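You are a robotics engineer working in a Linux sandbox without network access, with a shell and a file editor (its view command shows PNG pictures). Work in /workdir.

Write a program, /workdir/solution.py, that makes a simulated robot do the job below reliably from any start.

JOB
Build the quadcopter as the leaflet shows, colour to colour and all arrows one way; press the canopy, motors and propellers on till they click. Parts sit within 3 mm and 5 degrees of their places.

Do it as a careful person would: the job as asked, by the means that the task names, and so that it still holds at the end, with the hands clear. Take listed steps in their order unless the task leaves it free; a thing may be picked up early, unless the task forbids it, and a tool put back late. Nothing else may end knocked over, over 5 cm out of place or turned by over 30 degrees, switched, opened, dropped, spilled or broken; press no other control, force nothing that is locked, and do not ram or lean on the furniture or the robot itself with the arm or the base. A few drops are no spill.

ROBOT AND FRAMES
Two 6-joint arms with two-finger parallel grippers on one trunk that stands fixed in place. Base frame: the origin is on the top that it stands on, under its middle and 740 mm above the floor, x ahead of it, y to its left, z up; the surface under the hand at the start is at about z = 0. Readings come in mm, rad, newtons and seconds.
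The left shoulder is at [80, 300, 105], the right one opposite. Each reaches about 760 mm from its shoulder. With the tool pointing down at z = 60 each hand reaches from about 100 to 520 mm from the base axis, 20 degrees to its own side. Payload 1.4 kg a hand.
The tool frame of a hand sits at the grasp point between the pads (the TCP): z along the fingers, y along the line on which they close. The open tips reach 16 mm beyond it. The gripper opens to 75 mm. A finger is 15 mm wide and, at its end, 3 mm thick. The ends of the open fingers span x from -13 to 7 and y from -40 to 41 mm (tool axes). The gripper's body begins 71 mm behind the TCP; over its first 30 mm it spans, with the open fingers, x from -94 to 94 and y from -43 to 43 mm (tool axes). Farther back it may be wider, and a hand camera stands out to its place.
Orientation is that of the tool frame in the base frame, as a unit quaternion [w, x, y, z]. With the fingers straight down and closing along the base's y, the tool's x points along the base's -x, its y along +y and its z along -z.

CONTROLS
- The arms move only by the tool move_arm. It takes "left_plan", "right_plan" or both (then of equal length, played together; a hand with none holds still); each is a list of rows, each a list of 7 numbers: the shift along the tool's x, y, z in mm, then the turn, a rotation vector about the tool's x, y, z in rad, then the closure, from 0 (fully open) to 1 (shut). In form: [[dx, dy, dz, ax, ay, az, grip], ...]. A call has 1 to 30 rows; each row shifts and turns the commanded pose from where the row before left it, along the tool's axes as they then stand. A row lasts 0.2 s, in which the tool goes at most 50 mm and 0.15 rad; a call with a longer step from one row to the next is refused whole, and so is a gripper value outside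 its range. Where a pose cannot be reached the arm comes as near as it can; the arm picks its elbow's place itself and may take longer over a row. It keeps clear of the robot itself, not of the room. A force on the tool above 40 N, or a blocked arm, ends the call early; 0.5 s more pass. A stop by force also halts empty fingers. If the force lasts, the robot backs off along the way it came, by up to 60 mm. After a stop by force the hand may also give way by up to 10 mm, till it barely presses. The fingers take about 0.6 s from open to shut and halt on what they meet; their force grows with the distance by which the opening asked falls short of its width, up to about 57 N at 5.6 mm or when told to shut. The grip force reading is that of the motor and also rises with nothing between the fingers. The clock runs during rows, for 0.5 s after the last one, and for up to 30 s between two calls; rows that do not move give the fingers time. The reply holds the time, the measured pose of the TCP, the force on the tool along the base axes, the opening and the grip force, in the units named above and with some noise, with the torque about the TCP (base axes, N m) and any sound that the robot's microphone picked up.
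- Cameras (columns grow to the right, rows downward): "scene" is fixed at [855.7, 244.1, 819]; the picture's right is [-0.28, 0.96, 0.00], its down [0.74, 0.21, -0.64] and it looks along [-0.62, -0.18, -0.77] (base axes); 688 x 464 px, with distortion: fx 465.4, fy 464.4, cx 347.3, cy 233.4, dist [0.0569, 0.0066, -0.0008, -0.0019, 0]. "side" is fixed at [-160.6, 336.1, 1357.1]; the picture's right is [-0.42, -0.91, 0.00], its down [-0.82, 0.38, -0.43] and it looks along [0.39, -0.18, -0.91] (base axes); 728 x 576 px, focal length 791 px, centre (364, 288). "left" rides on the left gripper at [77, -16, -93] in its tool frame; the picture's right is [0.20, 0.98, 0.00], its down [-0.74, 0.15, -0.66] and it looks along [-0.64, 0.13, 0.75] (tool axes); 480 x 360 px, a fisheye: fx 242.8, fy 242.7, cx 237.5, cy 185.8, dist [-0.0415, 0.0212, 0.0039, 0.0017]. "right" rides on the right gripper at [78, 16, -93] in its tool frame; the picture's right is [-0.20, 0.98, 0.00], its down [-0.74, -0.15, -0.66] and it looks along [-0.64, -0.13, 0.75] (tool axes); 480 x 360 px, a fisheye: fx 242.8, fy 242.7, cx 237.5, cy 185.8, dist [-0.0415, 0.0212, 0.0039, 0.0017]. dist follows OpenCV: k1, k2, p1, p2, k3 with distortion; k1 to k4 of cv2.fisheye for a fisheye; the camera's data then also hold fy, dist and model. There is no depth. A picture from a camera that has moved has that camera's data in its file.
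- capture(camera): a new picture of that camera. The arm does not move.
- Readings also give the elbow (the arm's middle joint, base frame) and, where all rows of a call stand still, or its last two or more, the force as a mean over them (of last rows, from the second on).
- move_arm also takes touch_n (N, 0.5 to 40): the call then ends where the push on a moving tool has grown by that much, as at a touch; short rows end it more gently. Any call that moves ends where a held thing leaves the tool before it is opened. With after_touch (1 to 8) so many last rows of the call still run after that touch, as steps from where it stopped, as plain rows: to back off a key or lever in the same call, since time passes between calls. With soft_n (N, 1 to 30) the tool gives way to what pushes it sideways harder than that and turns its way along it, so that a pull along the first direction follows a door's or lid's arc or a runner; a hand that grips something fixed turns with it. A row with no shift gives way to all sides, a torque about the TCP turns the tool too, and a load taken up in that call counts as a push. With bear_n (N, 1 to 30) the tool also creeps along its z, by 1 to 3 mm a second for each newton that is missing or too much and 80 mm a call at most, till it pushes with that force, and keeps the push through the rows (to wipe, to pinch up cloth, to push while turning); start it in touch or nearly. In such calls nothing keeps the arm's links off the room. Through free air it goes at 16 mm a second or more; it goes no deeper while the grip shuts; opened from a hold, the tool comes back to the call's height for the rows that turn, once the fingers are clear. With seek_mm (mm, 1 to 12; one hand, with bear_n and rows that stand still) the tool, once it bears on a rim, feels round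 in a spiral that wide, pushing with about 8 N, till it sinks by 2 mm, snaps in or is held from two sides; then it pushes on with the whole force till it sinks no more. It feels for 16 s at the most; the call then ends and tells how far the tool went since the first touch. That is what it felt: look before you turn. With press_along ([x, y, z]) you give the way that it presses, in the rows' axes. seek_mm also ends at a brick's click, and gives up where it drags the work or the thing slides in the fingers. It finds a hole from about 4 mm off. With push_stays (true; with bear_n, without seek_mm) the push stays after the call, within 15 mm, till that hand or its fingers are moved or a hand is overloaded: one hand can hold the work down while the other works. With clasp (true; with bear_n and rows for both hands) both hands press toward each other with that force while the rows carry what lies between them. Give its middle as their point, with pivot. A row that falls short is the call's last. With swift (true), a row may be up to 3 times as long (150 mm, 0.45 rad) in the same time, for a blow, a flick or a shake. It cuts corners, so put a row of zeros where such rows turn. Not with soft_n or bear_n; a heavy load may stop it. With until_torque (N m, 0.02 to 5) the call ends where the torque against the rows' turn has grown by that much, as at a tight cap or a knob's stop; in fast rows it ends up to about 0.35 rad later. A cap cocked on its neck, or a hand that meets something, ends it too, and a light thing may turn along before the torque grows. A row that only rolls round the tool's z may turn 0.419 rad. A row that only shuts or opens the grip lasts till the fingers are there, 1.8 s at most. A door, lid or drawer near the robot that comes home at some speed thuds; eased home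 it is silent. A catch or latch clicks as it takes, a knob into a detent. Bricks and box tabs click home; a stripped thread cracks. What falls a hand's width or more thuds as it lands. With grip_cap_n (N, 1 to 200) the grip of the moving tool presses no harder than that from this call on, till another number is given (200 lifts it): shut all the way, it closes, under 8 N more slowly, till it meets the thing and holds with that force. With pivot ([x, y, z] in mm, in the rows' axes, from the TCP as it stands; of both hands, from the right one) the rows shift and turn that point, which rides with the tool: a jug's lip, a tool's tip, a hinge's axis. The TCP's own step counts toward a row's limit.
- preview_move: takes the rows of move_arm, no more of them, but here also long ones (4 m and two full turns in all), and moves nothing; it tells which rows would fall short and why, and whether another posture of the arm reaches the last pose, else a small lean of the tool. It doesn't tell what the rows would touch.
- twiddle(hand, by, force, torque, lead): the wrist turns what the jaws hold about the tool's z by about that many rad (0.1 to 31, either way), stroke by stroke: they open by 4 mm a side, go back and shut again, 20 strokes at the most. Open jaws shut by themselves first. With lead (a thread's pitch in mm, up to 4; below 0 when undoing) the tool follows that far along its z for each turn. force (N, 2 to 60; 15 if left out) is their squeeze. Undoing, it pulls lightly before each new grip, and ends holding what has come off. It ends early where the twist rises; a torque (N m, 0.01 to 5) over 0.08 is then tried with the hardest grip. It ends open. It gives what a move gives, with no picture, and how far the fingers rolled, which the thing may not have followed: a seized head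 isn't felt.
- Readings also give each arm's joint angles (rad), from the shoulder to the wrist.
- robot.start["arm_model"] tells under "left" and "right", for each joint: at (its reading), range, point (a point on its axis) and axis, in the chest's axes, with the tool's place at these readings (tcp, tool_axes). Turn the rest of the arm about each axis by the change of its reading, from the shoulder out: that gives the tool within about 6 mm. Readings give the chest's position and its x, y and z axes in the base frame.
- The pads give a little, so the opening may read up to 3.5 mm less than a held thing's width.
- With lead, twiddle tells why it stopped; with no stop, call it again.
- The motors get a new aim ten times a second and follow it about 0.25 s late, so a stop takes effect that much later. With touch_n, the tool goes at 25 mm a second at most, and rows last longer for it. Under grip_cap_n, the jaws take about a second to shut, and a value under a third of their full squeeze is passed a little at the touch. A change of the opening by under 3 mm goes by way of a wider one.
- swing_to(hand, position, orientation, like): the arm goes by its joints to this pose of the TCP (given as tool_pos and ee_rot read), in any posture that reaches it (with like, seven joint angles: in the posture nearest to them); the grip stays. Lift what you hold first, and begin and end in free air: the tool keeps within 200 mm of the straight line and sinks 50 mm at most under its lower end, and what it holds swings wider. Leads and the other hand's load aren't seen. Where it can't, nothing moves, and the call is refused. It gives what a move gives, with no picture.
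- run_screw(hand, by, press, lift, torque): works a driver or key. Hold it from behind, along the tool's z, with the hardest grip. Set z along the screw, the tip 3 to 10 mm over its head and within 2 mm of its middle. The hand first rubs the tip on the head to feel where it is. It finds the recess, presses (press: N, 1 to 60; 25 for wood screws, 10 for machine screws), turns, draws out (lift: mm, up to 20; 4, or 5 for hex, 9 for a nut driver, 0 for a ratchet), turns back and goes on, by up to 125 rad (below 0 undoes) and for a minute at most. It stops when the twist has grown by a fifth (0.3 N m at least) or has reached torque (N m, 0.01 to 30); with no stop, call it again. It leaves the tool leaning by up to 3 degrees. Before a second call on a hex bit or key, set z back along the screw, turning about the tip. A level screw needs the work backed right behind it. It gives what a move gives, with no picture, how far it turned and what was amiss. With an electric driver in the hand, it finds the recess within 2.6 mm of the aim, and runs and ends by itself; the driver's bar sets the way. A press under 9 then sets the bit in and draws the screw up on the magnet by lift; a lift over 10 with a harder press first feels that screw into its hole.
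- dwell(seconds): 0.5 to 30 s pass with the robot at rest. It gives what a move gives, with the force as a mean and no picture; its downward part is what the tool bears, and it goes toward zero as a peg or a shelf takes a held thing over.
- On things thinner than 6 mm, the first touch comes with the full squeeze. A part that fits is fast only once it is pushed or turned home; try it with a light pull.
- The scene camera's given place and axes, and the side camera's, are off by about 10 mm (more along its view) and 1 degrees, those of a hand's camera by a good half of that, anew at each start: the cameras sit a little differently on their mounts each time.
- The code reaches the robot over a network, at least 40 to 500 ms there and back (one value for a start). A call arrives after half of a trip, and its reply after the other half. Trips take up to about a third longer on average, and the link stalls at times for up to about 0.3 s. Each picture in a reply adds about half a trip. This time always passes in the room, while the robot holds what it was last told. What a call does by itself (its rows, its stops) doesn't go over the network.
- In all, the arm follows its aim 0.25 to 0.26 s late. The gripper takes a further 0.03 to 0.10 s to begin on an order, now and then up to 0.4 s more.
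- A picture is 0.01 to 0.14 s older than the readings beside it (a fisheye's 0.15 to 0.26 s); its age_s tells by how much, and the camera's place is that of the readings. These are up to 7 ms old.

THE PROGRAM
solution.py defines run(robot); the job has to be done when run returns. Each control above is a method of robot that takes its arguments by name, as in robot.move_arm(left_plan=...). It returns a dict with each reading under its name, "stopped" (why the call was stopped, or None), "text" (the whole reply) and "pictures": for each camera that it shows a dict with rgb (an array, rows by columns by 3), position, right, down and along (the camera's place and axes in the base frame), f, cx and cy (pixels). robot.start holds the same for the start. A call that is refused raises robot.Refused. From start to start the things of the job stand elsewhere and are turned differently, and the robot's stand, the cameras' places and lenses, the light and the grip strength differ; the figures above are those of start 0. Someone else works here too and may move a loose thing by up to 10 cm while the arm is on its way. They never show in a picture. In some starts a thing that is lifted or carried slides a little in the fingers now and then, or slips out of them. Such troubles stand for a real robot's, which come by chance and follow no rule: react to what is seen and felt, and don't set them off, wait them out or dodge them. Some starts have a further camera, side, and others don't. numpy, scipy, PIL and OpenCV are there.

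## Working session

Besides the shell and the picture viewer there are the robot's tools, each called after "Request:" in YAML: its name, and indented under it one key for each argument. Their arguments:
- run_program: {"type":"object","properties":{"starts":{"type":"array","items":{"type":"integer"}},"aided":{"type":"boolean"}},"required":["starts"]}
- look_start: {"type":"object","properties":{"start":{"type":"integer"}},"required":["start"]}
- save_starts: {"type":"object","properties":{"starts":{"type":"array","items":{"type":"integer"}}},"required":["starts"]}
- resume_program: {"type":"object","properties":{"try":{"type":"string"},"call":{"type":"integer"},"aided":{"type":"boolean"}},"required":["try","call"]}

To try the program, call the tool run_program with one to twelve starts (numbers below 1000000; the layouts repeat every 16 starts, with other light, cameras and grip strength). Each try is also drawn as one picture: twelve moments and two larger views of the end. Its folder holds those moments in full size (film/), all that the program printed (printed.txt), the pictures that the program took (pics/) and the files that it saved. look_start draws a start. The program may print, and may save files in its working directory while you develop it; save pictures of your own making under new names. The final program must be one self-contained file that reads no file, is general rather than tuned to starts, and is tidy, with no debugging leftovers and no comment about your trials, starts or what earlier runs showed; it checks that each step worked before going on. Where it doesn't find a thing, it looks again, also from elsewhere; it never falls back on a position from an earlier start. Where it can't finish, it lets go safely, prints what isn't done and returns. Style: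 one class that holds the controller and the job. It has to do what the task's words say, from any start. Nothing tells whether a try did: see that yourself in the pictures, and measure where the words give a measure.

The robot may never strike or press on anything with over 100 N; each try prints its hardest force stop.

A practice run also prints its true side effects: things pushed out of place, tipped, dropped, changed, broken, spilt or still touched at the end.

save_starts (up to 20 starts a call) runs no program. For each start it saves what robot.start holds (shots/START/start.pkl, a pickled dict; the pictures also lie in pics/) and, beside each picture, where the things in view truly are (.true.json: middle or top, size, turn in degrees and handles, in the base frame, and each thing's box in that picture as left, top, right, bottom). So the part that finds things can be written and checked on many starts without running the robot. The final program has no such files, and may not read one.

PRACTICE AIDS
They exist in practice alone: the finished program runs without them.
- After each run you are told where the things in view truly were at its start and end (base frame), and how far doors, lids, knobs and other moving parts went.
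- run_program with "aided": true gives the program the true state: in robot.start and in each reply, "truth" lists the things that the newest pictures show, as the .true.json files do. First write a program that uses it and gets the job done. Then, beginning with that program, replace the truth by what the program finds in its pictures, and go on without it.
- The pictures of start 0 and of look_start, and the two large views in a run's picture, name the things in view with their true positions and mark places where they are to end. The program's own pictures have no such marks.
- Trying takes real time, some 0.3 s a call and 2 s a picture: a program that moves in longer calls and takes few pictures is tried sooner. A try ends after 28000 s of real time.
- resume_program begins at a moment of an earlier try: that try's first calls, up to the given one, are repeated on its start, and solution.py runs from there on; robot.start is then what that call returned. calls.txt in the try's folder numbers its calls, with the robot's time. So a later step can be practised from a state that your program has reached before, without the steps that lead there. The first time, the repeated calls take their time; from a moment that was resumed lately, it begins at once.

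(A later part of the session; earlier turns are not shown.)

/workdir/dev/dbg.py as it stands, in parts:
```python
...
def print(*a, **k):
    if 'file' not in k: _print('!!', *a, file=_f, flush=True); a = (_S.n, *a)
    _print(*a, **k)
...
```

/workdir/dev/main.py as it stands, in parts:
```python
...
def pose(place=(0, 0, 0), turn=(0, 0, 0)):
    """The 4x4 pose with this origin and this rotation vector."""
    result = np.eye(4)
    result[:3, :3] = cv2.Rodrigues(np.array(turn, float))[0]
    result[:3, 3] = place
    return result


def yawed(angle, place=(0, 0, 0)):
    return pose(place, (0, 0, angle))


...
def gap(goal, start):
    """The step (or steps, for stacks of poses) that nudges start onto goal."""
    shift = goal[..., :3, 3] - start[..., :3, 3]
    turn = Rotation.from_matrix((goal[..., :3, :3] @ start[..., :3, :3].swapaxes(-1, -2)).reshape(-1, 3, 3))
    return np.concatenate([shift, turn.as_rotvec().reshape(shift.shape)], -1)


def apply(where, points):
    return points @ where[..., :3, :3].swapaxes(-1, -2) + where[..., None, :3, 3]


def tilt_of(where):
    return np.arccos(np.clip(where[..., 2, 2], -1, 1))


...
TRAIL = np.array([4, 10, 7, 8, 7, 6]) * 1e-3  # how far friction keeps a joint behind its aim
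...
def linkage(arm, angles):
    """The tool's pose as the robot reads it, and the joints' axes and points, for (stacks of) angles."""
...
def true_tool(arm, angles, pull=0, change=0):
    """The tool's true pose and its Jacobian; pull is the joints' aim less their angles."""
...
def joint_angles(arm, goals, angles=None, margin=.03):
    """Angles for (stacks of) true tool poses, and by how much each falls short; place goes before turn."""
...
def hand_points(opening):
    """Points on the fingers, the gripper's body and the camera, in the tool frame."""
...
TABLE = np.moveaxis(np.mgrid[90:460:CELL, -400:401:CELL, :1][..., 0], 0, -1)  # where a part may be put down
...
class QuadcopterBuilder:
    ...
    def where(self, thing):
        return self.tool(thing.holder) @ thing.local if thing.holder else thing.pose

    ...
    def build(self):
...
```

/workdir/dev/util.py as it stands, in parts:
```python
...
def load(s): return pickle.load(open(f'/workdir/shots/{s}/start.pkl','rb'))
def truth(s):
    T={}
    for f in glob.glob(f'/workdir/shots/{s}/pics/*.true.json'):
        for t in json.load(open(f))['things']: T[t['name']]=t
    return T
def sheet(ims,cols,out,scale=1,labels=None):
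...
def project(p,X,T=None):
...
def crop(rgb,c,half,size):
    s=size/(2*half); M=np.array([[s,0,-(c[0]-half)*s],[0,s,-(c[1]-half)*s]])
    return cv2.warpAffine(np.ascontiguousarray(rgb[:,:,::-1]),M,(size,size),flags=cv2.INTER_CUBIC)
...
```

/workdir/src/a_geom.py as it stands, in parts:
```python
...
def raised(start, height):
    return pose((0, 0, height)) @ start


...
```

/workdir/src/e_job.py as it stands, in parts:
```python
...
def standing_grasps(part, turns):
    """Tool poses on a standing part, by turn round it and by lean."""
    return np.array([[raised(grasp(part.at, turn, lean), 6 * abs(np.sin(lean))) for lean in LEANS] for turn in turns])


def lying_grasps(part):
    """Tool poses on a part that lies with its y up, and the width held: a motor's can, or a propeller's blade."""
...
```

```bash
        if distance > 400 or view.clear[cells(view, corners)].mean() < .15:
            return
        doubt = self.expectation(view, thing, thing.pose)[1]
        search = int(np.clip(3 * view.focal[0] / distance * np.sqrt(doubt.diagonal()[:3].max()), 4, 30))
        priors = [thing.pose @ yawed(turn) for turn in (HALF_TURNS if thing.kind in ("board", "canopy") else NO_TURN)]
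        fits = [fit(view, thing.shape, prior, doubt, self.others(thing), search, (min(search, 8), 3, 2))
                for prior in priors]
        found = fits[0]
        if fits[-1].score > max(found.score + .05, .6) and found.shown > .6:
            thing.pose, found = priors[-1], fits[-1]
        if found.score > .5 and (found.shown > .3 or found.size > 60):
            self.fuse(view, thing, found)
        elif found.shown > .6 and distance < 260:
            thing.lost = True

    def track_load(self, view, part):
        """Finds how a part sits between the fingers; it may have slid."""
        in_hand = Record(**{**vars(view), "camera": view.arm.camera})
        fingers = [(finger_shape(round(view.arm.opening)), pose())]
        stayed = fit(in_hand, part.shape, part.local, part.doubt, fingers, 4)
        slid = fit(in_hand, part.shape, part.local, part.doubt + spread(3, .3, 3, .02, .15, .02), fingers, 20,
                   (8, 5, 3, 2))
        found = slid if slid.score > stayed.score + .08 else stayed
        if found.score > .35:
            part.local, part.doubt = found.pose, found.doubt + spread(.1, .1, .1, .004, .004, .004)
            view.seen.add(part.name)

    def map_table(self, view):
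        """Notes which cells of the table show no edge."""
        light = np.log(cv2.GaussianBlur(view.rgb, (0, 0), 1) + 20)
        smooth = cv2.morphologyEx(light, cv2.MORPH_GRADIENT, np.ones((5, 5))).max(2) < .2
        at = cells(view, project(view, TABLE))
        clear = cv2.erode(view.clear.astype(np.uint8), np.ones((7, 7))) > 0
        shown = clear[at] & (norm(TABLE - view.camera[:3, 3], axis=2) < 1.5 * view.camera[2, 3])
        self.bare[shown] = smooth[at][shown]

    def spots(self, view, paint, level, span):
        """Middle and direction of each unexplained patch of a paint that has this length at this height."""
        key = paint, len(view.seen)
        if key not in view.patches:
            free = view.clear.copy()
            for thing in self.things:
                if thing.name in view.seen and (thing is not self.frame or not self.parts[0].handled):
                    free &= ~silhouette(view, thing.shape, self.where(thing))
            view.patches[key] = patches(view, paint, free)
        for pixels in view.patches[key]:
            middle, size, angle = cv2.minAreaRect(on_level(view, pixels, level)[:, :2].astype(np.float32))
            within_reach = min(norm(middle - arm.points[0, :2]) for arm in self.arms) < 620
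            if span[0] < max(size) < span[1] and within_reach and norm([*middle, level] - view.camera[:3, 3]) < 420:
                yield np.array(middle), np.radians(angle + 90 * (size[1] > size[0]))

    def frame_guesses(self, view):
        """Poses of the frame that would explain two patches of colour as two of its corners."""
        corners = [(complex(*cup), complex(*middle)) for colour, cup in CUPS.items()
                   for middle, _ in self.spots(view, colour, self.levels[cup], (14, 2 * self.levels[cup]))]
        for (one, one_at), (two, two_at) in combinations(corners, 2):
            if one != two and .85 < abs((two_at - one_at) / (two - one)) < 1.15:
                turn = (two_at - one_at) / (two - one)
                middle = one_at - turn * one
                yield yawed(np.angle(turn), (middle.real, middle.imag, 0)), .2, self.frame.rock, 0

    def part_guesses(self, view, part):
        """Poses of a part that would explain a patch, each with its doubts in height and tilt and a handicap."""
        for middle, angle in self.spots(view, part.paint, part.level + 2, part.span):
            for turn in part.facings:
                yield yawed(angle + turn, (*middle, 2)), 2.5 + 20 * part.rock, part.rock + .08 * part.handled, 0
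        if part.radius:
            lying = pose((0, 0, part.radius), (np.pi / 2, 0, 0)) @ pose((0, 0, -part.level))
            for middle, angle in self.spots(view, part.paint, part.radius + 2, part.span):
                for turn in HALF_TURNS if part.kind == "propeller" else ANY_TURN[::3]:
                    yield yawed(angle + turn, (*middle, 2)) @ lying, 2.5, .05, .04
        if part.handled:
            for middle, angle in self.spots(view, part.paint, part.level + part.seat, part.span):
                if norm(middle - self.frame.pose[:2, 3]) < 100:
                    for turn in part.facings:
                        yield yawed(angle + turn, (*middle, part.seat + 3)), 8, .15, .04

    def detect(self, view, thing):
        """Looks for a thing all over a picture."""
        best, needed, others = None, .55, self.others(thing)
        guesses = self.frame_guesses(view) if thing is self.frame else self.part_guesses(view, thing)
        for guess, height, rock, handicap in guesses:
            fresh = spread(20, 20, height, rock, rock, .3)
            doubt = self.expectation(view, thing, guess, fresh)[1]
            found = fit(view, thing.shape, guess, doubt, others, 10, (8, 5, 3, 2))
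            if found.score - handicap > needed and found.shown > .6:
                best, needed = (guess, fresh, found), found.score - handicap
        if best:
            thing.pose, fresh, found = best
            self.forget(thing.slots, 0, fresh)
            self.fuse(view, thing, found)
E
cat > src/f_move.py <<'E'

    # ------------------------------------------------------------------------ moving

    def aim_at_rest(self, arm):
        arm.aim, arm.command = arm.angles.copy(), linkage(arm, arm.angles)[0]

    def send(self, arm, aims, rest=1, **options):
        """Plays joint aims as rows, rounded so that the commanded pose stays known, then rests for some rows."""
        aims, rows = np.clip(aims, arm.low + .004, arm.high - .004), []
        for tool in linkage(arm, aims)[0]:
            shift, turn = gap(inv(arm.command) @ tool, pose()).reshape(2, 3)
            arm.command = arm.command @ pose(shift.round(1), turn.round(4))
            rows.append([*shift.round(1).tolist(), *turn.round(4).tolist(), arm.grip])
        rows += [[0] * 6 + [arm.grip]] * rest
        arm.aim = aims[-1]
        for first in range(0, len(rows), 30):
            reply = self.robot.move_arm(**{arm.name + "_plan": rows[first:first + 30]}, **options)
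            self.read(reply)
            if reply["stopped"] or "short by" in reply["text"]:
                self.aim_at_rest(arm)
                raise RuntimeError(reply["stopped"] or f"the {arm.name} arm fell short")

    def follow(self, arm, corners, stride=40, rest=1):
        """Goes through these joint angles, aiming ahead by as much as friction holds each joint back."""
        aims, angles = [], arm.angles
        for corner in corners:
            way = np.sign(corner - angles) * (np.abs(corner - angles) > .002)
            aims = aims or [angles + arm.bias + arm.trail * way]
            goal = corner + arm.bias + arm.trail * way
            aims += list(in_steps(arm, aims[-1], goal, stride))
            angles = corner
        self.send(arm, [*in_steps(arm, arm.aim, aims[0], 40), *aims[1:]], rest)
        return way

    def learn_friction(self, arm, way):
        surprise = np.clip(arm.aim - arm.angles - arm.bias - arm.trail * way, -.008, .008) * np.abs(way)
        arm.bias += .1 * surprise
        arm.trail = np.clip(arm.trail + .1 * surprise * way, .3 * TRAIL, 2 * TRAIL)

    def move(self, arm, goal, stride=12, rest=1):
        """Takes the tool straight to a pose nearby."""
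        start = self.tool(arm)
        step = gap(goal, start)
        line = np.array([nudged(start, share * step) for share in np.linspace(0, 1, int(norm(step[:3]) / 24) + 2)[1:]])
        return self.follow(arm, joint_angles(arm, line, np.tile(arm.angles, (len(line), 1)), .015)[0], stride, rest)

    def settle(self, arm, goal, within):
        """Corrects till the tool is near enough to a pose; returns how far off it is."""
        for _ in range(4):
            self.learn_friction(arm, self.move(arm, goal, 8))
            miss = norm(gap(goal, self.tool(arm))[:3])
            if miss < within:
                break
            within *= 1.25
        return miss

    def aloft(self, arm, angles):
        """Angles at which hand and load have risen straight up to the safe height."""
        tool, points = true_tool(arm, angles)[0], hand_points(75)
        if arm.load:
            points = np.vstack([points, apply(arm.load.local, arm.load.shape.corners)])
        return joint_angles(arm, raised(tool, max(SAFE_HEIGHT - apply(tool, points)[:, 2].min(), 0)), angles)[0]

    def drawn_in(self, arm, angles):
        """Angles at which the hand has drawn back from the leaflet ahead and from the mast between the arms."""
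        inward = -arm.side * arm.axes[0, 2]
        angles = np.r_[inward * min(inward * angles[0], 1), angles[1:]]
        tool = true_tool(arm, angles)[0]
        out = tool[:2, 3] - arm.points[0, :2]
        tool[:2, 3] += unit(out) * max(200 - norm(out), 0) - out * max(tool[0, 3] - 310, 0) / max(out[0], 1)
        return joint_angles(arm, tool, angles)[0]

    def route(self, arm, goal):
        """Joint angles that lead up and over everything to a pose, or to the safe height above it."""
        start, end = self.aloft(arm, arm.angles), self.aloft(arm, joint_angles(arm, goal)[0])
        corners = [start, end]
        if abs(end[0] - start[0]) > .2 or abs(end[5] - start[5]) > .5:
            across = np.linspace(self.drawn_in(arm, start), self.drawn_in(arm, end), 3)
            corners[1:1] = [self.aloft(arm, angles) for angles in across]
        return [a for a, b in zip(corners, corners[1:]) if norm(a - b) > .02 < norm(a - arm.angles)] + [end]

    def travel(self, arm, goal):
        arm.goal = goal
        self.learn_friction(arm, self.follow(arm, self.route(arm, goal), 25 if arm.load else 40, rest=2))

    def rise(self, arm):
        self.move(arm, true_tool(arm, self.aloft(arm, arm.angles))[0])

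    def station(self, arm, turn, reach, height, lean, roll=0):
        turn, lean, roll = np.radians([-arm.side * turn, lean, roll])
        return yawed(turn, (*arm.points[0, :2], height)) @ pose((reach, 0, 0), (0, -lean, 0)) @ DOWN @ yawed(roll)

    def park(self, arm):
        if norm(gap(self.station(arm, *PARK), self.tool(arm))[:3]) > 40:
            self.working = arm
            self.travel(arm, self.station(arm, *PARK))

    def take_turn(self, arm):
        """One arm works at a time, with the other one out of its way."""
        for other in self.arms:
            if other is not arm:
                self.park(other)
        self.working = arm

    def set_fingers(self, arm, opening, squeeze=200):
        arm.grip = closure(opening)
        self.send(arm, [arm.aim], 3, grip_cap_n=squeeze)

    def line_up(self, arm, part, goal):
        """Trims the wrist till a swing of the shoulder alone takes the part to goal; returns that swing.

        A dying wiggle frees the wrist's joints from their friction, so that they come to rest on their aims.
        """
        joints, terms = ([1, 3, 4], [0, 1, 2]) if part.radius else ([1, 3, 4, 5], [0, 1, 2, 5])
        wrist = np.arange(6) >= 3
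        wiggle = np.outer(np.linspace(3.5, 0, 14) * (-1) ** np.arange(14), TRAIL * wrist)
        for count in range(8):
            tool, jacobian = true_tool(arm, arm.angles)
            held = self.where(part)
            jacobian[:3] += np.cross(jacobian[3:].T, held[:3, 3] - tool[:3, 3]).T
            step = np.zeros(6)
            step[joints] = solve(jacobian[np.ix_(terms, joints)], gap(goal, held)[terms])
            miss = np.hypot(norm(jacobian[:2] @ (step * wrist)), 40 * step[5])
            if miss > 12:
                raise RuntimeError(f"the {part.name} can't be brought over its place")
            if count and miss < .5 + .06 * count or count == 7:
                return step[1]
            self.send(arm, arm.angles + arm.bias + step * wrist + wiggle, 2)
            arm.bias += .2 * np.clip(arm.aim - arm.angles - arm.bias, -.006, .006) * wrist

    def lower(self, arm, part, level):
        """Lowers a held part slowly to a height, or till it stands on something; returns what is left to go."""
        for _ in range(8):
            left = self.where(part)[2, 3] - level
            step = left if left < 11 else 8
            self.move(arm, raised(self.tool(arm), -step), 1)
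            if step == left or self.where(part)[2, 3] - level > left - step / 2:
                break
        return self.where(part)[2, 3] - level

    def press(self, arm, forces):
        """Pushes straight down with a slack wrist, harder and harder till something clicks, and eases off."""
        for force in forces:
            if "snap" in self.heard:
                break
            push = -force * true_tool(arm, arm.angles)[1][2] / STIFFNESS
            push[1:3] += arm.trail[1:3] * np.sign(push[1:3])
            self.send(arm, in_steps(arm, arm.aim, arm.angles + arm.bias + push, 1.5), 2)
        self.send(arm, in_steps(arm, arm.aim, arm.angles + arm.bias, 8))

    # ------------------------------------------------------------------------ planning

    def cost(self, arm, tools, part, slack=.2):
        """How awkward each of these tool poses is; infinite where it is out of reach or touches something."""
        angles, short = joint_angles(arm, np.array([tools, raised(tools, 25)]), margin=.04)
        cost = np.where(short.max(0) < slack, short.max(0) + 3 * (np.pi - tilt_of(tools)) ** 2, np.inf)
        cost += .1 * angles[0, ..., 5] ** 2 + ramp(angles[1, ..., 2], .6, .2)
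        cost += ramp(np.minimum(angles - arm.low, arm.high - angles).min((0, -1)), .15, .04)
        for failed in self.failed:
            cost += 2 * (norm(gap(tools, failed) * [1, 1, 1, 80, 80, 80], axis=-1) < 25)
        usable, hand = np.isfinite(cost), hand_points(part.width + 12)
        points = apply(tools[usable], hand)
        x, y, z = np.moveaxis(points, -1, 0)
        over_trays = z - np.where(hand[:, 2] < -50, 16, -3)
        from_mast = np.hypot(x, y) - np.where(z < 90, 62, 38)
        room = np.minimum.reduce([over_trays, from_mast, norm(points[..., :2] - arm.points[0, :2], axis=-1) - 55])
        for shape, where in self.others(part):
            room = np.minimum(room, distance_to(shape, apply(inv(where), points), 8))
        cost[usable] += np.where(room.min(1) > -1, 2 * ramp(room.min(1), 7, -1) ** 2, np.inf)
        toward_leaflet = (x - .3 * z).max(1) - np.maximum(tools[usable][:, 0, 3] + 40, 420)
        cost[usable] += np.maximum(toward_leaflet, 0) / 25
        return cost

    def grasp_costs(self, arm, part, places):
        """What each grasp costs for taking a standing part from a place (or from each of many) to its seat."""
        at_seat = self.cost(arm, self.seat(part) @ standing_grasps(part, ANY_TURN if part.radius else part.grips), part)
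        at_seat = at_seat.min(0) if len(part.alike) > 1 else at_seat
        tools = places[..., None, None, :, :] @ standing_grasps(part, part.grips)
        return self.cost(arm, tools, part, slack=14) + np.minimum(at_seat, DETOUR)

    def choose(self, arm, tools, costs):
        """The index of the cheapest of these poses that the robot can get to without meeting itself, or None."""
        for index in np.argsort(costs)[:min(np.isfinite(costs).sum(), 40)]:
            self.take_turn(arm)
            corners = np.array([arm.aim, *self.route(arm, tools[index]), joint_angles(arm, tools[index])[0]])
            path = linkage(arm, np.linspace(corners[:-1], corners[1:], 4, axis=1).reshape(-1, 6))[0]
            rows = [[*row, arm.grip] for row in gap(inv(path[:-1]) @ path[1:], pose()).tolist()]
            if "fall short" not in self.robot.preview_move(**{arm.name + "_plan": rows})["text"]:
                return index
        return None

    def plan(self, part):
        """The easiest arm and grasp for a part, and the width that the fingers will meet."""
        if part.radius and tilt_of(part.pose) > 1:
            grasps, width = lying_grasps(part)
            costs = [self.cost(arm, part.pose @ grasps, part, slack=10) + DETOUR * grasps[:, 2, 2] for arm in self.arms]
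        else:
            grasps, width = standing_grasps(part, part.grips).reshape(-1, 4, 4), part.width
            costs = [self.grasp_costs(arm, part, part.pose).ravel() for arm in self.arms]
        for cost, arm in sorted(zip(costs, self.arms), key=lambda pair: pair[0].min()):
            index = self.choose(arm, part.pose @ grasps, cost)
            if index is not None:
                return arm, grasps[index], width
        raise RuntimeError(f"no hand can take the {part.name} where it lies")

    def bare_spots(self, part):
        """A few places on the table with room for a part, the nearer the middle the better."""
        room = CELL * cv2.distanceTransform(np.pad(self.bare, 1).astype(np.uint8), cv2.DIST_L2, 5)[1:-1, 1:-1]
        for shape, where in self.others(part):
            room = np.minimum(room, norm(TABLE - where[:3, 3], axis=2) - norm(shape.corners[:, :2], axis=1).max())
        merit = np.minimum(room, norm(part.shape.corners, axis=1).max() + 15) - .04 * norm(TABLE - [240, 0, 0], axis=2)
        for _ in range(3):
            spot = TABLE.reshape(-1, 3)[merit.argmax()]
            merit[norm(TABLE - spot, axis=2) < 60] -= 12
            yield spot

    # ------------------------------------------------------------------------ the steps

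    def look_from(self, arm, goal):
        if self.choose(arm, [goal], [0]) is not None:
            arm.grip = 1.0 if arm.load else 0.0
            self.travel(arm, goal)
            self.look(arm)

    def find(self, thing):
        """Looks round for a lost thing, first near its last place, and then again with the cameras turned."""
        for roll in (0, 70, -70):
            views = [(arm, self.station(arm, *view, roll)) for arm in self.arms for view in FAR_VIEWS + NEAR_VIEWS]
            if thing.pose is not None:
                views.sort(key=lambda view: norm((view[1] @ [-20, 0, 140, 1] - thing.pose[:, 3])[:2]))
            while views and thing.lost:
                self.look_from(*views.pop(0))
        return not thing.lost

    def confirm(self, arm, thing):
        """Looks, and makes sure that a thing is still where it was."""
        before = thing.pose
        thing.lost = thing.name not in self.look(arm)
        if thing.lost or norm(gap(thing.pose, before) * [1, 1, 1, 40, 40, 40]) > 25:
            raise RuntimeError(f"the {thing.name} is not where it was last seen")

    def pick(self, part):
        arm, hold, width = self.plan(part)
        arm.grip = 0.0
        self.travel(arm, part.pose @ hold)
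        self.confirm(arm, part)
        arm.grip = closure(width + (9 if self.failed else 14))
        above = apply(part.pose, part.shape.corners)[:, 2].max() - (part.pose @ hold @ [0, 0, 16, 1])[2] + 10
        self.settle(arm, raised(part.pose @ hold, above), 3)
        self.confirm(arm, part)
        if self.settle(arm, part.pose @ hold, 1.4) > 5:
            raise RuntimeError(f"the fingers did not get down to the {part.name}")
        part.handled = True
        self.forget(part.slots, 1, spread(2, 2, .5, .02, .02, .05))
        self.set_fingers(arm, 0)
        if abs(arm.opening - width + 1) > 3.5:
            raise RuntimeError(f"the fingers missed the {part.name}")
        tips = hold @ pose((0, 0, 16))
        slip = gap(inv(self.tool(arm)) @ part.pose @ tips, pose((0, 0, 16))) * [1, 0, 1, 0, 1, 0]
        part.local, part.doubt = nudged(pose((0, 0, 16)), slip) @ inv(tips), spread(1.5, .4, .7, .03, .03, .1)
        part.holder, arm.load = arm, part
        self.rise(arm)
        if part.name not in self.look(arm) and width < 6:
            self.let_go(arm)
            raise RuntimeError(f"the {part.name} is not in the hand")

    def let_go(self, arm):
        """Opens, draws the fingers off the part and looks at it."""
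        part = arm.load
        part.pose, part.holder, arm.load = self.where(part), None, None
        self.forget(part.slots, 0, spread(2, 2, 1, .02, .02, .05))
        self.set_fingers(arm, arm.opening + 12)
        self.move(arm, self.tool(arm) @ pose((0, 0, -25)), 6)
        self.rise(arm)
        return part

    def put_down(self, arm, part):
        """Stands a part on bare table, turned so that a new grasp serves better.

        Where the hand can't lean far enough, the part is left tipped a little and rights itself.
        """
        rests = np.array([yawed(turn, spot) for spot in self.bare_spots(part) for turn in ANY_TURN[::2]])
        onward = np.min([self.grasp_costs(other, part, rests).min((1, 2)) for other in self.arms], 0)
        axis, tilts = unit(np.cross(part.local[2, :3], [0, 0, -1])), np.radians([0, 10, 20, 28, 90])
        tipped = [pose(turn=tilt * axis) for tilt in tilts]
        tools = np.array([rests @ raised(t, -apply(t, part.shape.corners)[:, 2].min()) @ inv(part.local) for t in tipped])
        costs = self.cost(arm, tools, part) + 12 * tilts[:, None] + np.minimum(onward, 2 * DETOUR)
        index = self.choose(arm, tools.reshape(-1, 4, 4), costs.ravel())
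        if index is None:
            raise RuntimeError(f"there is no room to put the {part.name} down")
        goal = tools.reshape(-1, 4, 4)[index]
        self.travel(arm, goal)
        self.settle(arm, raised(goal, 9), 3)
        self.lower(arm, part, (goal @ part.local)[2, 3] - 1.5)
        self.press(arm, [])
        self.let_go(arm)
        part.pose = rests[index % len(rests)]
        self.forget(part.slots, 1, spread(4, 4, 1, 0, 0, .05))
        part.lost = True
        self.look(arm)

    def enter(self, arm, part, turn, attempt):
        """Lines a held part up over its place and lowers it in; later attempts feel round the place."""
        mouth = pose((0, 0, part.entry - part.seat))
        self.settle(arm, raised(self.seat(part, turn) @ mouth, 5) @ inv(part.local), 2.5)
        if part.kind == "propeller":
            self.set_fingers(arm, 0, 8 + 2 * attempt)  # a firm grip would prise the motor out of its cup
        self.confirm(arm, self.frame)
        goal = self.seat(part, turn) @ mouth
        if attempt > 1:
            goal[:2, 3] += 1.3 * np.cos(2.4 * attempt), 1.3 * np.sin(2.4 * attempt)
        hover = raised(goal, 5) @ inv(part.local)
        if norm(gap(hover, self.tool(arm))[:5] * [1, 1, 1.5, 120, 120]) > 4.5:
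            self.settle(arm, hover, 2.5)
        swing = self.line_up(arm, part, goal) - 3.5 / true_tool(arm, arm.angles)[1][2, 1]
        self.heard = ""
        self.forget(self.frame.slots, 1, spread(1.5, 1.5, 0, 0, 0, .015))
        self.follow(arm, [arm.angles + swing * np.eye(6)[1]], 1.2)
        return "snap" in self.heard or self.lower(arm, part, self.seat(part)[2, 3]) < 4

    def bears_frame(self, arm, part):
        """The light pull: lifts a held part a little, and sees whether the frame comes along."""
        start, views, seats = self.tool(arm), [], []
        for height in (6, 0):
            self.move(arm, raised(start, height), 1.2, 2)
            views.append(self.take_view(arm))
            found = fit(views[-1], self.frame.shape, self.frame.pose, spread(3, 3, 3, .03, .03, .02),
                        self.others(self.frame), 12, (8, 5, 3, 2))
            seats.append((found.pose @ [*part.place, part.seat, 1])[:3])
        lifted, stayed = project(views[0], np.array(seats))
        return norm(lifted - project(views[1], seats[1])) < norm(lifted - stayed)

    def fasten(self, arm, part):
        """Presses a part till it clicks. Without a click, or after a pop, the light pull must show that it holds."""
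        forces = (1.5, 3, 4.5, 6) if part.kind == "propeller" else (2, 4, 7, 11, 16)
        self.press(arm, forces)
        if "snap" in self.heard and "pop" not in self.heard or self.bears_frame(arm, part):
            return True
        if part.kind != "propeller":
            return False
        on_hub = self.tool(arm)
        down_to_motor = self.seat(part)[2, 3] - 5 - (on_hub @ [0, 0, 16, 1])[2]
        for goal, squeeze in ((raised(on_hub, down_to_motor), 200), (on_hub, 12)):
            self.set_fingers(arm, 29)
            self.settle(arm, goal, 1.5)
            self.set_fingers(arm, 0, squeeze)
            self.heard = ""
            self.press(arm, forces)
        return self.bears_frame(arm, part)

    def insert(self, arm, part):
        """Brings a held part home; False if that can't be done with this hold on it."""
        tools = np.array([self.seat(part, turn) @ inv(part.local) for turn in part.alike])
        index = self.choose(arm, tools, self.cost(arm, tools, part, slack=1.5))
        if index is None:
            return False
        self.travel(arm, tools[index])
        self.confirm(arm, self.frame)
        for attempt in range(7):
            if self.enter(arm, part, part.alike[index], attempt):
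                if not part.clicks:
                    self.press(arm, [2])
                    return True
                if self.fasten(arm, part):
                    return True
            part.doubt = part.doubt + spread(1, .2, 1, .01, .03, .01)
            self.move(arm, raised(self.tool(arm), part.entry + 5 - self.where(part)[2, 3]), 4)
        self.failed.append(tools[index])
        return False

    def sits_right(self, part):
        misses = gap(np.array([self.seat(part, turn) for turn in part.alike]), part.pose)
        return norm(misses[0, :2]) < 2.8 and abs(misses[0, 2]) < 2.8 and norm(misses[:, 3:], axis=1).min() < .085

    def handle(self, part):
        """Takes a part to its place, or else to where it can be taken better; True once it is mounted."""
        if not part.holder:
            self.pick(part)
        arm = part.holder
        if not self.insert(arm, part):
            self.put_down(arm, part)
            return False
        self.let_go(arm)
        part.lost = part.name not in self.look(arm)
        return part.clicks

    def recover(self):
        """After trouble: notes a part that has slipped away, frees the hand, and renews the commanded pose."""
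        arm, part = self.working, self.working.load
        if part and arm.opening < 1:
            part.pose, part.holder, part.lost, arm.load = self.where(part), None, True, None
            part.pose[2, 3] = 0
            self.forget(part.slots, 0, spread(10, 10, 3, .05, .05, .2))
        elif arm.goal is not None:
            self.failed.append(arm.goal)
        with suppress(RuntimeError, self.robot.Refused):
            if not arm.load and arm.grip == 1:
                self.set_fingers(arm, max(arm.opening + 12, 30))
            self.rise(arm)
        with suppress(self.robot.Refused):
            angles = np.clip(arm.angles, arm.low + .02, arm.high - .02)
            tool = linkage(arm, angles)[0]
            place, turn = tool[:3, 3].round(1), Rotation.from_matrix(tool[:3, :3]).as_quat().round(4)
            self.read(self.robot.swing_to(hand=arm.name, position=place.tolist(), orientation=np.roll(turn, 1).tolist(),
                                          like=np.insert(angles, 2, 0).tolist()))
            arm.aim, arm.command = angles, pose(place, Rotation.from_quat(turn).as_rotvec())
        self.look(arm)

    def mount(self, part):
        for _ in range(12):
            try:
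                while self.unseen_views:
                    self.look_from(*self.unseen_views.pop(0))
                if not (self.find(self.frame) and self.find(part)):
                    return False
                if not (part.clicks or part.holder) and self.sits_right(part) or self.handle(part):
                    return True
            except (RuntimeError, self.robot.Refused) as trouble:
                print(f"{part.name}: {trouble}")
                self.recover()
        return False

    def join(self, part):
        """From here on a mounted part counts as a piece of the frame."""
        local = inv(self.frame.pose) @ part.pose
        if part.clicks:
            local = yawed(np.arctan2(local[1, 0], local[0, 0]) * bool(part.radius), (*part.place, part.seat))
        solids = [(apply(local, np.array(corners)), paint) for corners, paint in part.shape.solids]
        self.frame.shape = make_shape(self.frame.shape.solids + solids)
        self.levels[part.place] = part.seat + part.level
        self.failed = []

    def build(self):
        while self.parts and self.mount(self.parts[0]):
            self.join(self.parts.pop(0))
        for arm in self.arms * 2:
            try:
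                if arm.load:
                    self.put_down(arm, arm.load)
                self.park(arm)
            except (RuntimeError, self.robot.Refused) as trouble:
                print(trouble)
                self.recover()
        print("Not mounted: " + ", ".join(part.name for part in self.parts) if self.parts else "The quadcopter is built.")


def run(robot):
    QuadcopterBuilder(robot).build()
E
python - <<'E'
def rep(f,a,b):
    s=open(f).read(); assert a in s,(f,a); open(f,'w').write(s.replace(a,b))
rep('src/a_geom.py','from functools','from contextlib import suppress\nfrom functools')
rep('src/e_job.py','''        self.heard, self.failed = "", []
''','''        self.unseen_views = [(arm, self.station(arm, *view)) for arm in self.arms for view in NEAR_VIEWS]
        self.working, self.heard, self.failed = self.arms[0], "", []
''')
open('src/b_models.py','a').write('''def distance_to(shape, points, most):
    """About how far each point, in the shape's frame, lies outside it; farther than most counts as most."""
    distance = np.full(points.shape[:-1], float(most))
    near = ((points > shape.corners.min(0) - most) & (points < shape.corners.max(0) + most)).all(-1)
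    distance[near] = np.min([(points[near] @ planes[:, :3].T + planes[:, 3]).max(1)
                             for planes in np.split(shape.planes, shape.first[1:])], 0)
    return distance


''')
open('src/d_arm.py','a').write('''def in_steps(arm, start, end, stride):
    """Joint angles from start to end, in steps that each move the tool by stride at most."""
    tools = linkage(arm, np.linspace(start, end, 9))[0]
    count = 8 * (norm(gap(tools[1:], tools[:-1]).reshape(-1, 2, 3), axis=2) / [stride, .14]).max()
    return np.linspace(start, end, int(count) + 2)[1:]


def closure(opening):
    return float(np.clip(1 - opening / 75, 0, 1))


''')
E
dev/mk.sh && wc -l solution.py; cat dev/util.py; ls dev/*.txt
```

```text
1196 solution.py
import pickle, json, glob, os, numpy as np, cv2
def load(s): return pickle.load(open(f'/workdir/shots/{s}/start.pkl','rb'))
def truth(s):
    T={}
    for f in glob.glob(f'/workdir/shots/{s}/pics/*.true.json'):
        for t in json.load(open(f))['things']: T[t['name']]=t
    return T
def sheet(ims,cols,out,scale=1,labels=None):
    h=max(i.shape[0] for i in ims); w=max(i.shape[1] for i in ims)
    rows=(len(ims)+cols-1)//cols
    S=np.zeros((rows*h,cols*w,3),np.uint8)
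    for k,i in enumerate(ims):
        S[k//cols*h:k//cols*h+i.shape[0],k%cols*w:k%cols*w+i.shape[1]]=i
        if labels: cv2.putText(S,str(labels[k]),(k%cols*w+3,k//cols*h+16),0,0.55,(255,0,255),2)
    if scale!=1: S=cv2.resize(S,None,fx=scale,fy=scale,interpolation=cv2.INTER_CUBIC if scale>1 else cv2.INTER_AREA)
    cv2.imwrite(out,S)
def project(p,X,T=None):
    if T is None: R=np.array([p['right'],p['down'],p['along']]).T; t=np.array(p['position'])
    else: R,t=T[:3,:3],T[:3,3]
    c=(np.atleast_2d(X)-t)@R
    if p.get('model')=='fisheye':
        r=np.hypot(c[:,0],c[:,1])+1e-9; th=np.arctan2(r,c[:,2]); k=p['dist']; t2=th*th
        d=th*(1+t2*(k[0]+t2*(k[1]+t2*(k[2]+t2*k[3]))))/r
        return np.c_[p['f']*c[:,0]*d+p['cx'],p['fy']*c[:,1]*d+p['cy']]
    K=np.array([[p['f'],0,p['cx']],[0,p.get('fy',p['f']),p['cy']],[0,0,1]])
    return cv2.projectPoints(c,np.zeros(3),np.zeros(3),K,np.array(p.get('dist',[0]*5),float))[0][:,0]
def crop(rgb,c,half,size):
    s=size/(2*half); M=np.array([[s,0,-(c[0]-half)*s],[0,s,-(c[1]-half)*s]])
    return cv2.warpAffine(np.ascontiguousarray(rgb[:,:,::-1]),M,(size,size),flags=cv2.INTER_CUBIC)
def grid(rgb,x0,y0,x1,y1,s,gamma=1,step=20):
    M=np.array([[s,0,-x0*s],[0,s,-y0*s]],float)
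    im=cv2.warpAffine(np.ascontiguousarray(rgb[:,:,::-1]),M,(int((x1-x0)*s),int((y1-y0)*s)),flags=cv2.INTER_CUBIC)
    im=(255*(im/255.)**gamma).astype(np.uint8)
    for x in range(-(-x0//step)*step,x1,step):
        cv2.putText(im,str(x),(int((x-x0)*s)-10,12),0,.4,(255,0,255),1)
        for y in range(-(-y0//step)*step,y1,step):
            cv2.circle(im,(int((x-x0)*s),int((y-y0)*s)),1,(255,0,255),-1)
    for y in range(-(-y0//step)*step,y1,step): cv2.putText(im,str(y),(0,int((y-y0)*s)+4),0,.4,(255,0,255),1)
    return imls: cannot access 'dev/*.txt': No such file or directory
```

```bash
cd /workdir/dev && cat > mock.py <<'E'
# kinematic dry run: perfect perception, checks plans and paths
import sys,time
import main as M
from main import *
from util import load,truth
np.set_printoptions(precision=1,suppress=True,linewidth=220)
LEAF={3:(538,137,-85),5:(609,8,-99),7:(597,-37,-96),6:(636,235,-85),10:(627,-136,-85),13:(574,-150,-87)}
class Mock(QuadcopterBuilder):
    def __init__(s,n):
        s.n=n; s.calls=0; s.min={}; s.notes=[]; M.print=lambda *a:s.notes.append('['+str(a[0])+']')
        super().__init__(Record(start=load(n),Refused=OSError,preview_move=lambda **k:{'text':''})); s.TR=truth(n); s.bare[:]=True
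        for k,x in s.TR.items():
            if 'tray' in k: s.bare&=(np.abs(apply(inv(yawed(np.radians(x['yaw']),x['centre'])),TABLE)[...,:2])>np.array(x['size'][:2])/2+5).any(-1)
        for t in s.things:
            x=[x for k,x in s.TR.items() if k.endswith(t.name)]
            if not x: s.parts=[p for p in s.parts if p is not t]; s.notes.append('-'+t.name); continue
            x=x[0]; t.pose=yawed(np.radians(x['yaw']),(*x['centre'][:2],x['centre'][2]-t.shape.corners[:,2].max()/2)); t.lost=False
            if x.get('tilt',0)>60: t.pose=yawed(np.radians(x['yaw']),x['centre'])@pose(turn=(np.pi/2,0,0))@pose((0,0,-8))
    def find_camera(s,arm,p): pass
    def recover(s):
        s.failed.append(s.working.goal)
        if len(s.failed)>1: raise KeyError
    def look(s,arm,*a,**k):
        s.calls+=1
        for t in s.things: t.lost=False
        if getattr(s,'flat',None): s.flat[0].pose=s.flat[1]; s.flat=None
        return {t.name for t in s.things}
    def send(s,arm,aims,rest=1,**k):
        s.calls+=1; A=np.vstack([arm.aim,*aims]); T=linkage(arm,A)[0]; g=gap(T[1:],T[:-1])
        assert norm(g[:,:3],axis=1).max()<50 and norm(g[:,3:],axis=1).max()<.15,g
        who=sys._getframe(2).f_code.co_name
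        if who in('travel',) or sys._getframe(3).f_code.co_name in ('settle','rise'):
            P=apply(true_tool(arm,A)[0],hand_points(int(75*(1-arm.grip)))).reshape(-1,3); d={'mast':(np.hypot(P[:,0],P[:,1])-np.where(P[:,2]<80,50,25)).min()}
            if s.n in LEAF:
                x,y,a=LEAF[s.n]; Q=apply(inv(yawed(np.radians(a+90),(x,y,0))),P); d['leaf']=np.max([(-96+.3*Q[:,2]-Q[:,0])*.96,np.abs(Q[:,1])-210,Q[:,2]-265],0).min()
            for k,v in d.items(): s.min[k]=min(s.min.get(k,(1e9,)),(int(v),getattr(s,'cur','')+who[0]))
        arm.aim=A[-1]; arm.trail=TRAIL.copy(); arm.bias*=0
        for a in A: arm.angles=np.clip(arm.angles,a-TRAIL,a+TRAIL)
        arm.opening=max(75*(1-arm.grip),getattr(s,'w',0))
    def press(s,arm,f): s.heard='snap'; s.calls+=2
    def plan(s,part):
        arm,g,w=super().plan(part); s.w=w-1; s.cur=part.name[0]+part.kind[:2]; sh=joint_angles(arm,part.pose@g)[1]
        s.notes.append(f'{s.cur}:{arm.name[0]}{180-tilt_of(g)*57.3:.0f}'+(f'~{sh:.0f}' if sh>.5 else '')); return arm,g,w
    def let_go(s,arm):
        p=super().let_go(arm)
        if p.pose[2,3]<12: s.notes.append(f'DOWN{p.pose[:2,3].astype(int)}t{tilt_of(p.pose)*57.3:.0f}')
        if tilt_of(p.pose)>1: s.flat=p,p.pose
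if __name__=='__main__':
  for n in [int(a) for a in sys.argv[1:]] or range(16):
    t0=time.time(); B=Mock(n)
    try: B.build()
    except KeyError: B.notes.append(f'FAIL {B.where(B.parts[0])[:3,3]}')
    print(n,f'{time.time()-t0:.0f}s',B.calls,*[x for x in B.notes if not x.endswith(('l0','r0'))],B.min)
E
export OMP_NUM_THREADS=1; (python mock.py 0 1 2 3 4 5 6 7 > /tmp/m1 2>&1 &  python mock.py 8 9 10 11 12 13 14 15 > /tmp/m2 2>&1; wait); cat /tmp/m1 /tmp/m2
```

```text
0 3s 272 bba:l-0 bbo:l10 cca:l-0 rmo:l-0 gmo:r30 ymo:l10 bmo:r-0 rpr:l10 gpr:l10 ypr:l10 bpr:r20 [The quadcopter is built.] {'mast': (26, 't')}
1 3s 272 bba:l10 bbo:l-0 cca:r10 rmo:r-0 gmo:r-0 ymo:l-0 bmo:r-0 rpr:r-0 gpr:r-0 ypr:l20 bpr:r-0 [The quadcopter is built.] {'mast': (24, 'bbam')}
2 4s 290 bba:l10 bbo:l10 cca:r-0 DOWN[150  99]t0 cca:l10 rmo:l10 gmo:r-0 ymo:l10 bmo:r-0 rpr:l-0 gpr:r10 ypr:l20 bpr:r20 [The quadcopter is built.] {'mast': (26, 't')}
3 3s 270 bba:l-0 bbo:l-0 cca:l20 rmo:l-0 gmo:l-0 ymo:l-0 bmo:r-0 rpr:l-0 gpr:r-0 ypr:l-0 bpr:r10 [The quadcopter is built.] {'mast': (26, 't'), 'leaf': (-7, 't')}
4 3s 271 bba:l20 bbo:l10 cca:r10 rmo:r-0 gmo:r-0 ymo:l-0 bmo:r-0 rpr:r10 gpr:r-0 ypr:l-0 bpr:r-0 [The quadcopter is built.] {'mast': (26, 't')}
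5 3s 271 bba:l-0 bbo:l-0 cca:r-0 rmo:l-0 gmo:r-0 ymo:l-0 bmo:r10 rpr:l-0 gpr:r-0 ypr:l-0 bpr:l10 [The quadcopter is built.] {'mast': (26, 't'), 'leaf': (41, 'bmom')}
6 3s 265 bba:l-0 bbo:l10 cca:l10 rmo:l-0 gmo:l-0 ymo:l10 bmo:l-0 rpr:l20 gpr:l-0 ypr:l20 bpr:l10 [The quadcopter is built.] {'mast': (26, 't'), 'leaf': (12, 'rprm')}
7 3s 273 bba:l20 bbo:l-0 cca:r10 rmo:l-0 gmo:r-0 ymo:l-0 bmo:r10 rpr:l10 gpr:r-0 ypr:l-0 bpr:r10 [The quadcopter is built.] {'mast': (26, 't'), 'leaf': (33, 'bprm')}
8 3s 274 bba:l-0 bbo:r10 cca:r10 rmo:l-0 gmo:r10 ymo:l-0 bmo:r-0 rpr:l-0 gpr:r-0 ypr:l10 bpr:r-0 [The quadcopter is built.] {'mast': (26, 't')}
9 1s 46 bba:l-0 [board: no hand can take the board where it lies] [board: no hand can take the board where it lies] FAIL [170. 338.   0.] {'mast': (26, 't')}
10 3s 275 bba:l-0 bbo:l10 cca:r10 rmo:r-0 gmo:r-0 ymo:l-0 bmo:r-0 rpr:l10 gpr:r20 ypr:l10 bpr:r10 [The quadcopter is built.] {'mast': (25, 't'), 'leaf': (35, 'bbom')}
11 2s 178 bba:l-0 bbo:l-0 cca:l10 rmo:l-0 gmo:r30 ymo:l-0 bmo:l-0 [red propeller: no hand can take the red propeller where it lies] [red propeller: no hand can take the red propeller where it lies] FAIL [133.1 374.    7. ] {'mast': (0, 'gmot')}
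12 3s 279 bba:l-0 bbo:l10 cca:r10 rmo:l10 gmo:r20 ymo:l-0 bmo:r20 rpr:l10 gpr:l10 ypr:l-0 bpr:r10 [The quadcopter is built.] {'mast': (25, 't')}
13 0s 25 [battery: no hand can take the battery where it lies] [battery: no hand can take the battery where it lies] FAIL [169.  285.   -0.1] {'mast': (26, 't'), 'leaf': (44, 't')}
14 3s 271 bba:l10 bbo:r10 cca:r-0 rmo:l10 gmo:l-0 ymo:l20 bmo:r10 rpr:l10 gpr:r-0 ypr:l20 bpr:r-0 [The quadcopter is built.] {'mast': (26, 't')}
15 4s 282 bba:r10 bbo:r10 cca:r-0 DOWN[225  19]t0 cca:r-0 rmo:r30 gmo:r10 ymo:r20 bmo:r-0 rpr:r-0 gpr:r10 ypr:l30 bpr:r-0 [The quadcopter is built.] {'mast': (26, 't')}
```

```bash
cd /workdir/dev && cat > m2.py <<'E'
from mock import *
import pickle
for n,i in((9,1),(13,0),(11,7)):
    B=Mock(n); p=B.parts[i]; arm=B.arms[0]; G=standing_grasps(p,p.grips) if i<7 else lying_grasps(p)[0].reshape(4,3,4,4)
    T=p.pose@G; q,sh=joint_angles(arm,np.array([T,raised(T,25)]),margin=.04); P=apply(T,hand_points(p.width+12)); d=norm(P[...,:2]-arm.points[0,:2],axis=-1)
    print(n,p.name,p.pose[:3,3],np.degrees(np.arctan2(p.pose[1,0],p.pose[0,0])))
    for a in range(len(G)): print(' short',sh.max(0)[a],'base',d.min(-1)[a].astype(int),'z',np.take_along_axis(P[a,...,2],d[a].argmin(-1)[:,None],1)[:,0].astype(int),'cam',norm(apply(T[a],np.array([[77,-16,-93]]))[:,0,:2]-arm.points[0,:2],axis=-1).astype(int),'q',q[0,a,2])
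out,pv,arms=pickle.load(open('../runs/008_start11/e5.pkl','rb')); R=[]
for q,t in pv:
    T=true_tool(arm,q)[0]; tip=(T@[0,0,16,1])[:3]; r=norm(tip[:2]-arm.points[0,:2])
    if r<135 and tip[2]<45: R.append((round(abs(q[5])*57.3),round(r),round(tip[2]),round(np.degrees(np.arctan2(T[0,2],-T[2,2]))),round((q[4]-1.57)*57.3),'ok' if 'every' in t else 'NO'))
print('roll r z lean side'); print(*sorted(R),sep=' ')
E
python m2.py
```

```text
9 board [170. 338.   0.] 152.0
 short [ 0.   0.   0.   6.8 13.5 19.9] base [35 34 37 34 39 53] z [ 66  80  91 107 120 129] cam [147 164 181 197 210 220] q [-0.6 -0.8  2.7  1.2  1.6  2. ]
 short [ 0.   0.   0.   5.9 12.6 19.1] base [37 36 38 36 40 53] z [104  80  91 107 120 129] cam [128 148 166 183 197 208] q [ 0.1 -0.8  2.7  1.2  1.6 -2. ]
 short [0. 0. 0. 0. 0. 0.] base [39 34 37 34 35 34] z [120 107  91  80  66  92] cam [75 65 61 63 68 74] q [-0.1 -0.4  2.6  1.   1.6 -0.6]
 short [0. 0. 0. 0. 0. 0.] base [40 36 38 36 37 36] z [120 107  91  80 104  67] cam [104  97  95  96 100 104] q [-0.5 -0.4  2.6  1.   1.6  0.6]
13 battery [169.  285.   -0.1] 95.0
 short [ 0.4  5.8 13.  19.7 26.  31.8] base [ 3 12 17 34 51 71] z [ 55  71 184 111 124 134] cam [142 164 184 202 216 228] q [ 0.9 -0.9  2.8  1.3  1.8 -2. ]
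 short [0. 0. 0. 0. 0. 0.] base [44 25 13 18 13 14] z [136 122 104  86 115  64] cam [82 64 50 42 40 42] q [ 0.1 -0.4  2.6  1.   1.6  0.2]
11 red propeller [133.1 374.    7. ] 97.0
 short [0. 0. 0.] base [50 50 49] z [106  90 107] cam [111 108 109] q [-0.9 -0.6  2.6  0.9  1.7  0.8]
 short [0.  0.  5.5] base [49 50 50] z [107  90 106] cam [160 178 194] q [-0.6 -0.5  2.6  1.1  1.5 -2. ]
 short [0. 0. 0.] base [49 51 49] z [100  90  84] cam [109 113 119] q [-0.7 -0.7  2.7  1.1  1.7  1. ]
 short [0. 0. 0.] base [49 51 49] z [ 84  90 100] cam [128 144 160] q [-0.5 -0.7  2.7  1.2  1.4 -1.9]
roll r z lean side
(1, 112, 7, 18, -22, 'NO') (2, 127, 7, -12, 13, 'NO') (5, 89, 7, -19, 0, 'NO') (5, 106, 34, 2, 0, 'NO') (8, 96, 34, -1, -5, 'NO') (9, 112, 35, -5, -16, 'NO') (11, 114, 34, -7, 10, 'NO') (11, 130, 35, 19, -2, 'NO') (12, 99, 35, -20, -1, 'NO') (13, 111, 8, -29, -1, 'ok') (13, 129, 34, -8, 1, 'ok') (14, 82, 7, -23, -1, 'NO') (14, 115, 6, -2, -9, 'ok') (15, 120, 7, -19, 1, 'ok') (16, 107, 34, -1, 14, 'NO') (18, 120, 7, -17, -6, 'NO') (19, 95, 34, 4, -1, 'ok') (20, 97, 6, -1, 0, 'NO') (22, 120, 7, 4, -22, 'NO') (23, 80, 7, -18, -2, 'NO') (23, 120, 34, -7, -1, 'NO') (24, 94, 9, -34, 3, 'ok') (24, 115, 34, -5, -5, 'NO') (26, 101, 35, -9, -11, 'NO') (26, 113, 35, -23, 2, 'ok') (26, 121, 35, -20, 2, 'ok') (27, 86, 35, -3, -14, 'NO') (28, 130, 35, 12, 20, 'NO') (29, 101, 6, -6, -1, 'NO') (30, 84, 36, -31, 4, 'ok') (33, 103, 34, 2, 1, 'NO') (34, 80, 8, -28, -4, 'ok') (34, 105, 35, -4, -15, 'NO') (34, 106, 35, 12, 21, 'NO') (35, 82, 37, -25, 7, 'NO') (36, 91, 34, 14, 7, 'NO') (36, 95, 34, 2, 0, 'NO') (37, 116, 9, -29, -15, 'ok') (38, 107, 7, 20, 21, 'NO') (38, 131, 8, -25, 1, 'ok') (40, 105, 34, 12, 11, 'NO') (40, 105, 35, -3, -19, 'NO') (42, 114, 35, -21, -3, 'ok') (42, 124, 6, -9, -2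, 'ok') (44, 109, 35, -22, -9, 'ok') (44, 124, 7, 17, -8, 'NO') (44, 131, 34, 2, 0, 'ok') (45, 95, 7, -20, -6, 'ok') (45, 97, 35, 13, 17, 'NO') (47, 92, 35, -21, 4, 'ok') (47, 97, 34, -11, -3, 'NO') (49, 94, 34, 6, -2, 'NO') (49, 104, 37, -35, -9, 'ok') (52, 111, 6, -4, -1, 'NO') (54, 102, 36, -27, -9, 'ok') (55, 117, 34, -10, -2, 'ok') (56, 131, 8, -27, 6, 'ok') (58, 93, 7, -20, 5, 'NO') (59, 88, 7, -24, -5, 'NO') (60, 102, 34, 3, -1, 'NO') (60, 116, 7, -16, -2, 'ok') (62, 99, 35, -15, -4, 'NO') (63, 105, 37, -34, 6, 'ok') (63, 109, 35, 20, -14, 'NO') (65, 119, 9, -33, -6, 'ok') (68, 117, 34, -13, -1, 'ok') (72, 102, 35, 9, 21, 'NO') (73, 93, 34, 5, 3, 'NO') (73, 113, 7, -10, -7, 'NO') (74, 97, 9, -31, 2, 'ok') (75, 87, 7, -13, 17, 'NO') (75, 91, 37, -31, -1, 'ok') (77, 98, 8, -16, -7, 'NO') (77, 108, 37, -33, 6, 'ok') (79, 107, 6, -4, -6, 'NO') (80, 99, 6, -13, -6, 'NO') (84, 93, 36, -28, 6, 'ok') (85, 106, 7, -14, -4, 'NO') (86, 128, 34, -1, 0, 'NO') (86, 132, 7, -23, 5, 'ok') (87, 83, 8, -25, 11, 'NO') (88, 82, 6, -13, -5, 'NO') (91, 125, 7, -19, 0, 'ok') (91, 133, 7, -15, 4, 'ok') (93, 82, 8, -31, 7, 'NO') (94, 80, 35, -25, -7, 'NO') (105, 99, 34, 7, 11, 'NO')
```

```bash
cd /workdir/dev && python - <<'E'
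from util import *
ims=[]
for n,X in((9,(120,320,40)),(11,(110,330,40)),(13,(120,290,40))):
    p=load(n)['pictures']['scene']; ims.append(crop(p['rgb'],project(p,np.array(X))[0],70,460))
sheet(ims,3,'../v/a.png')
E
```

```text
(no output)
```

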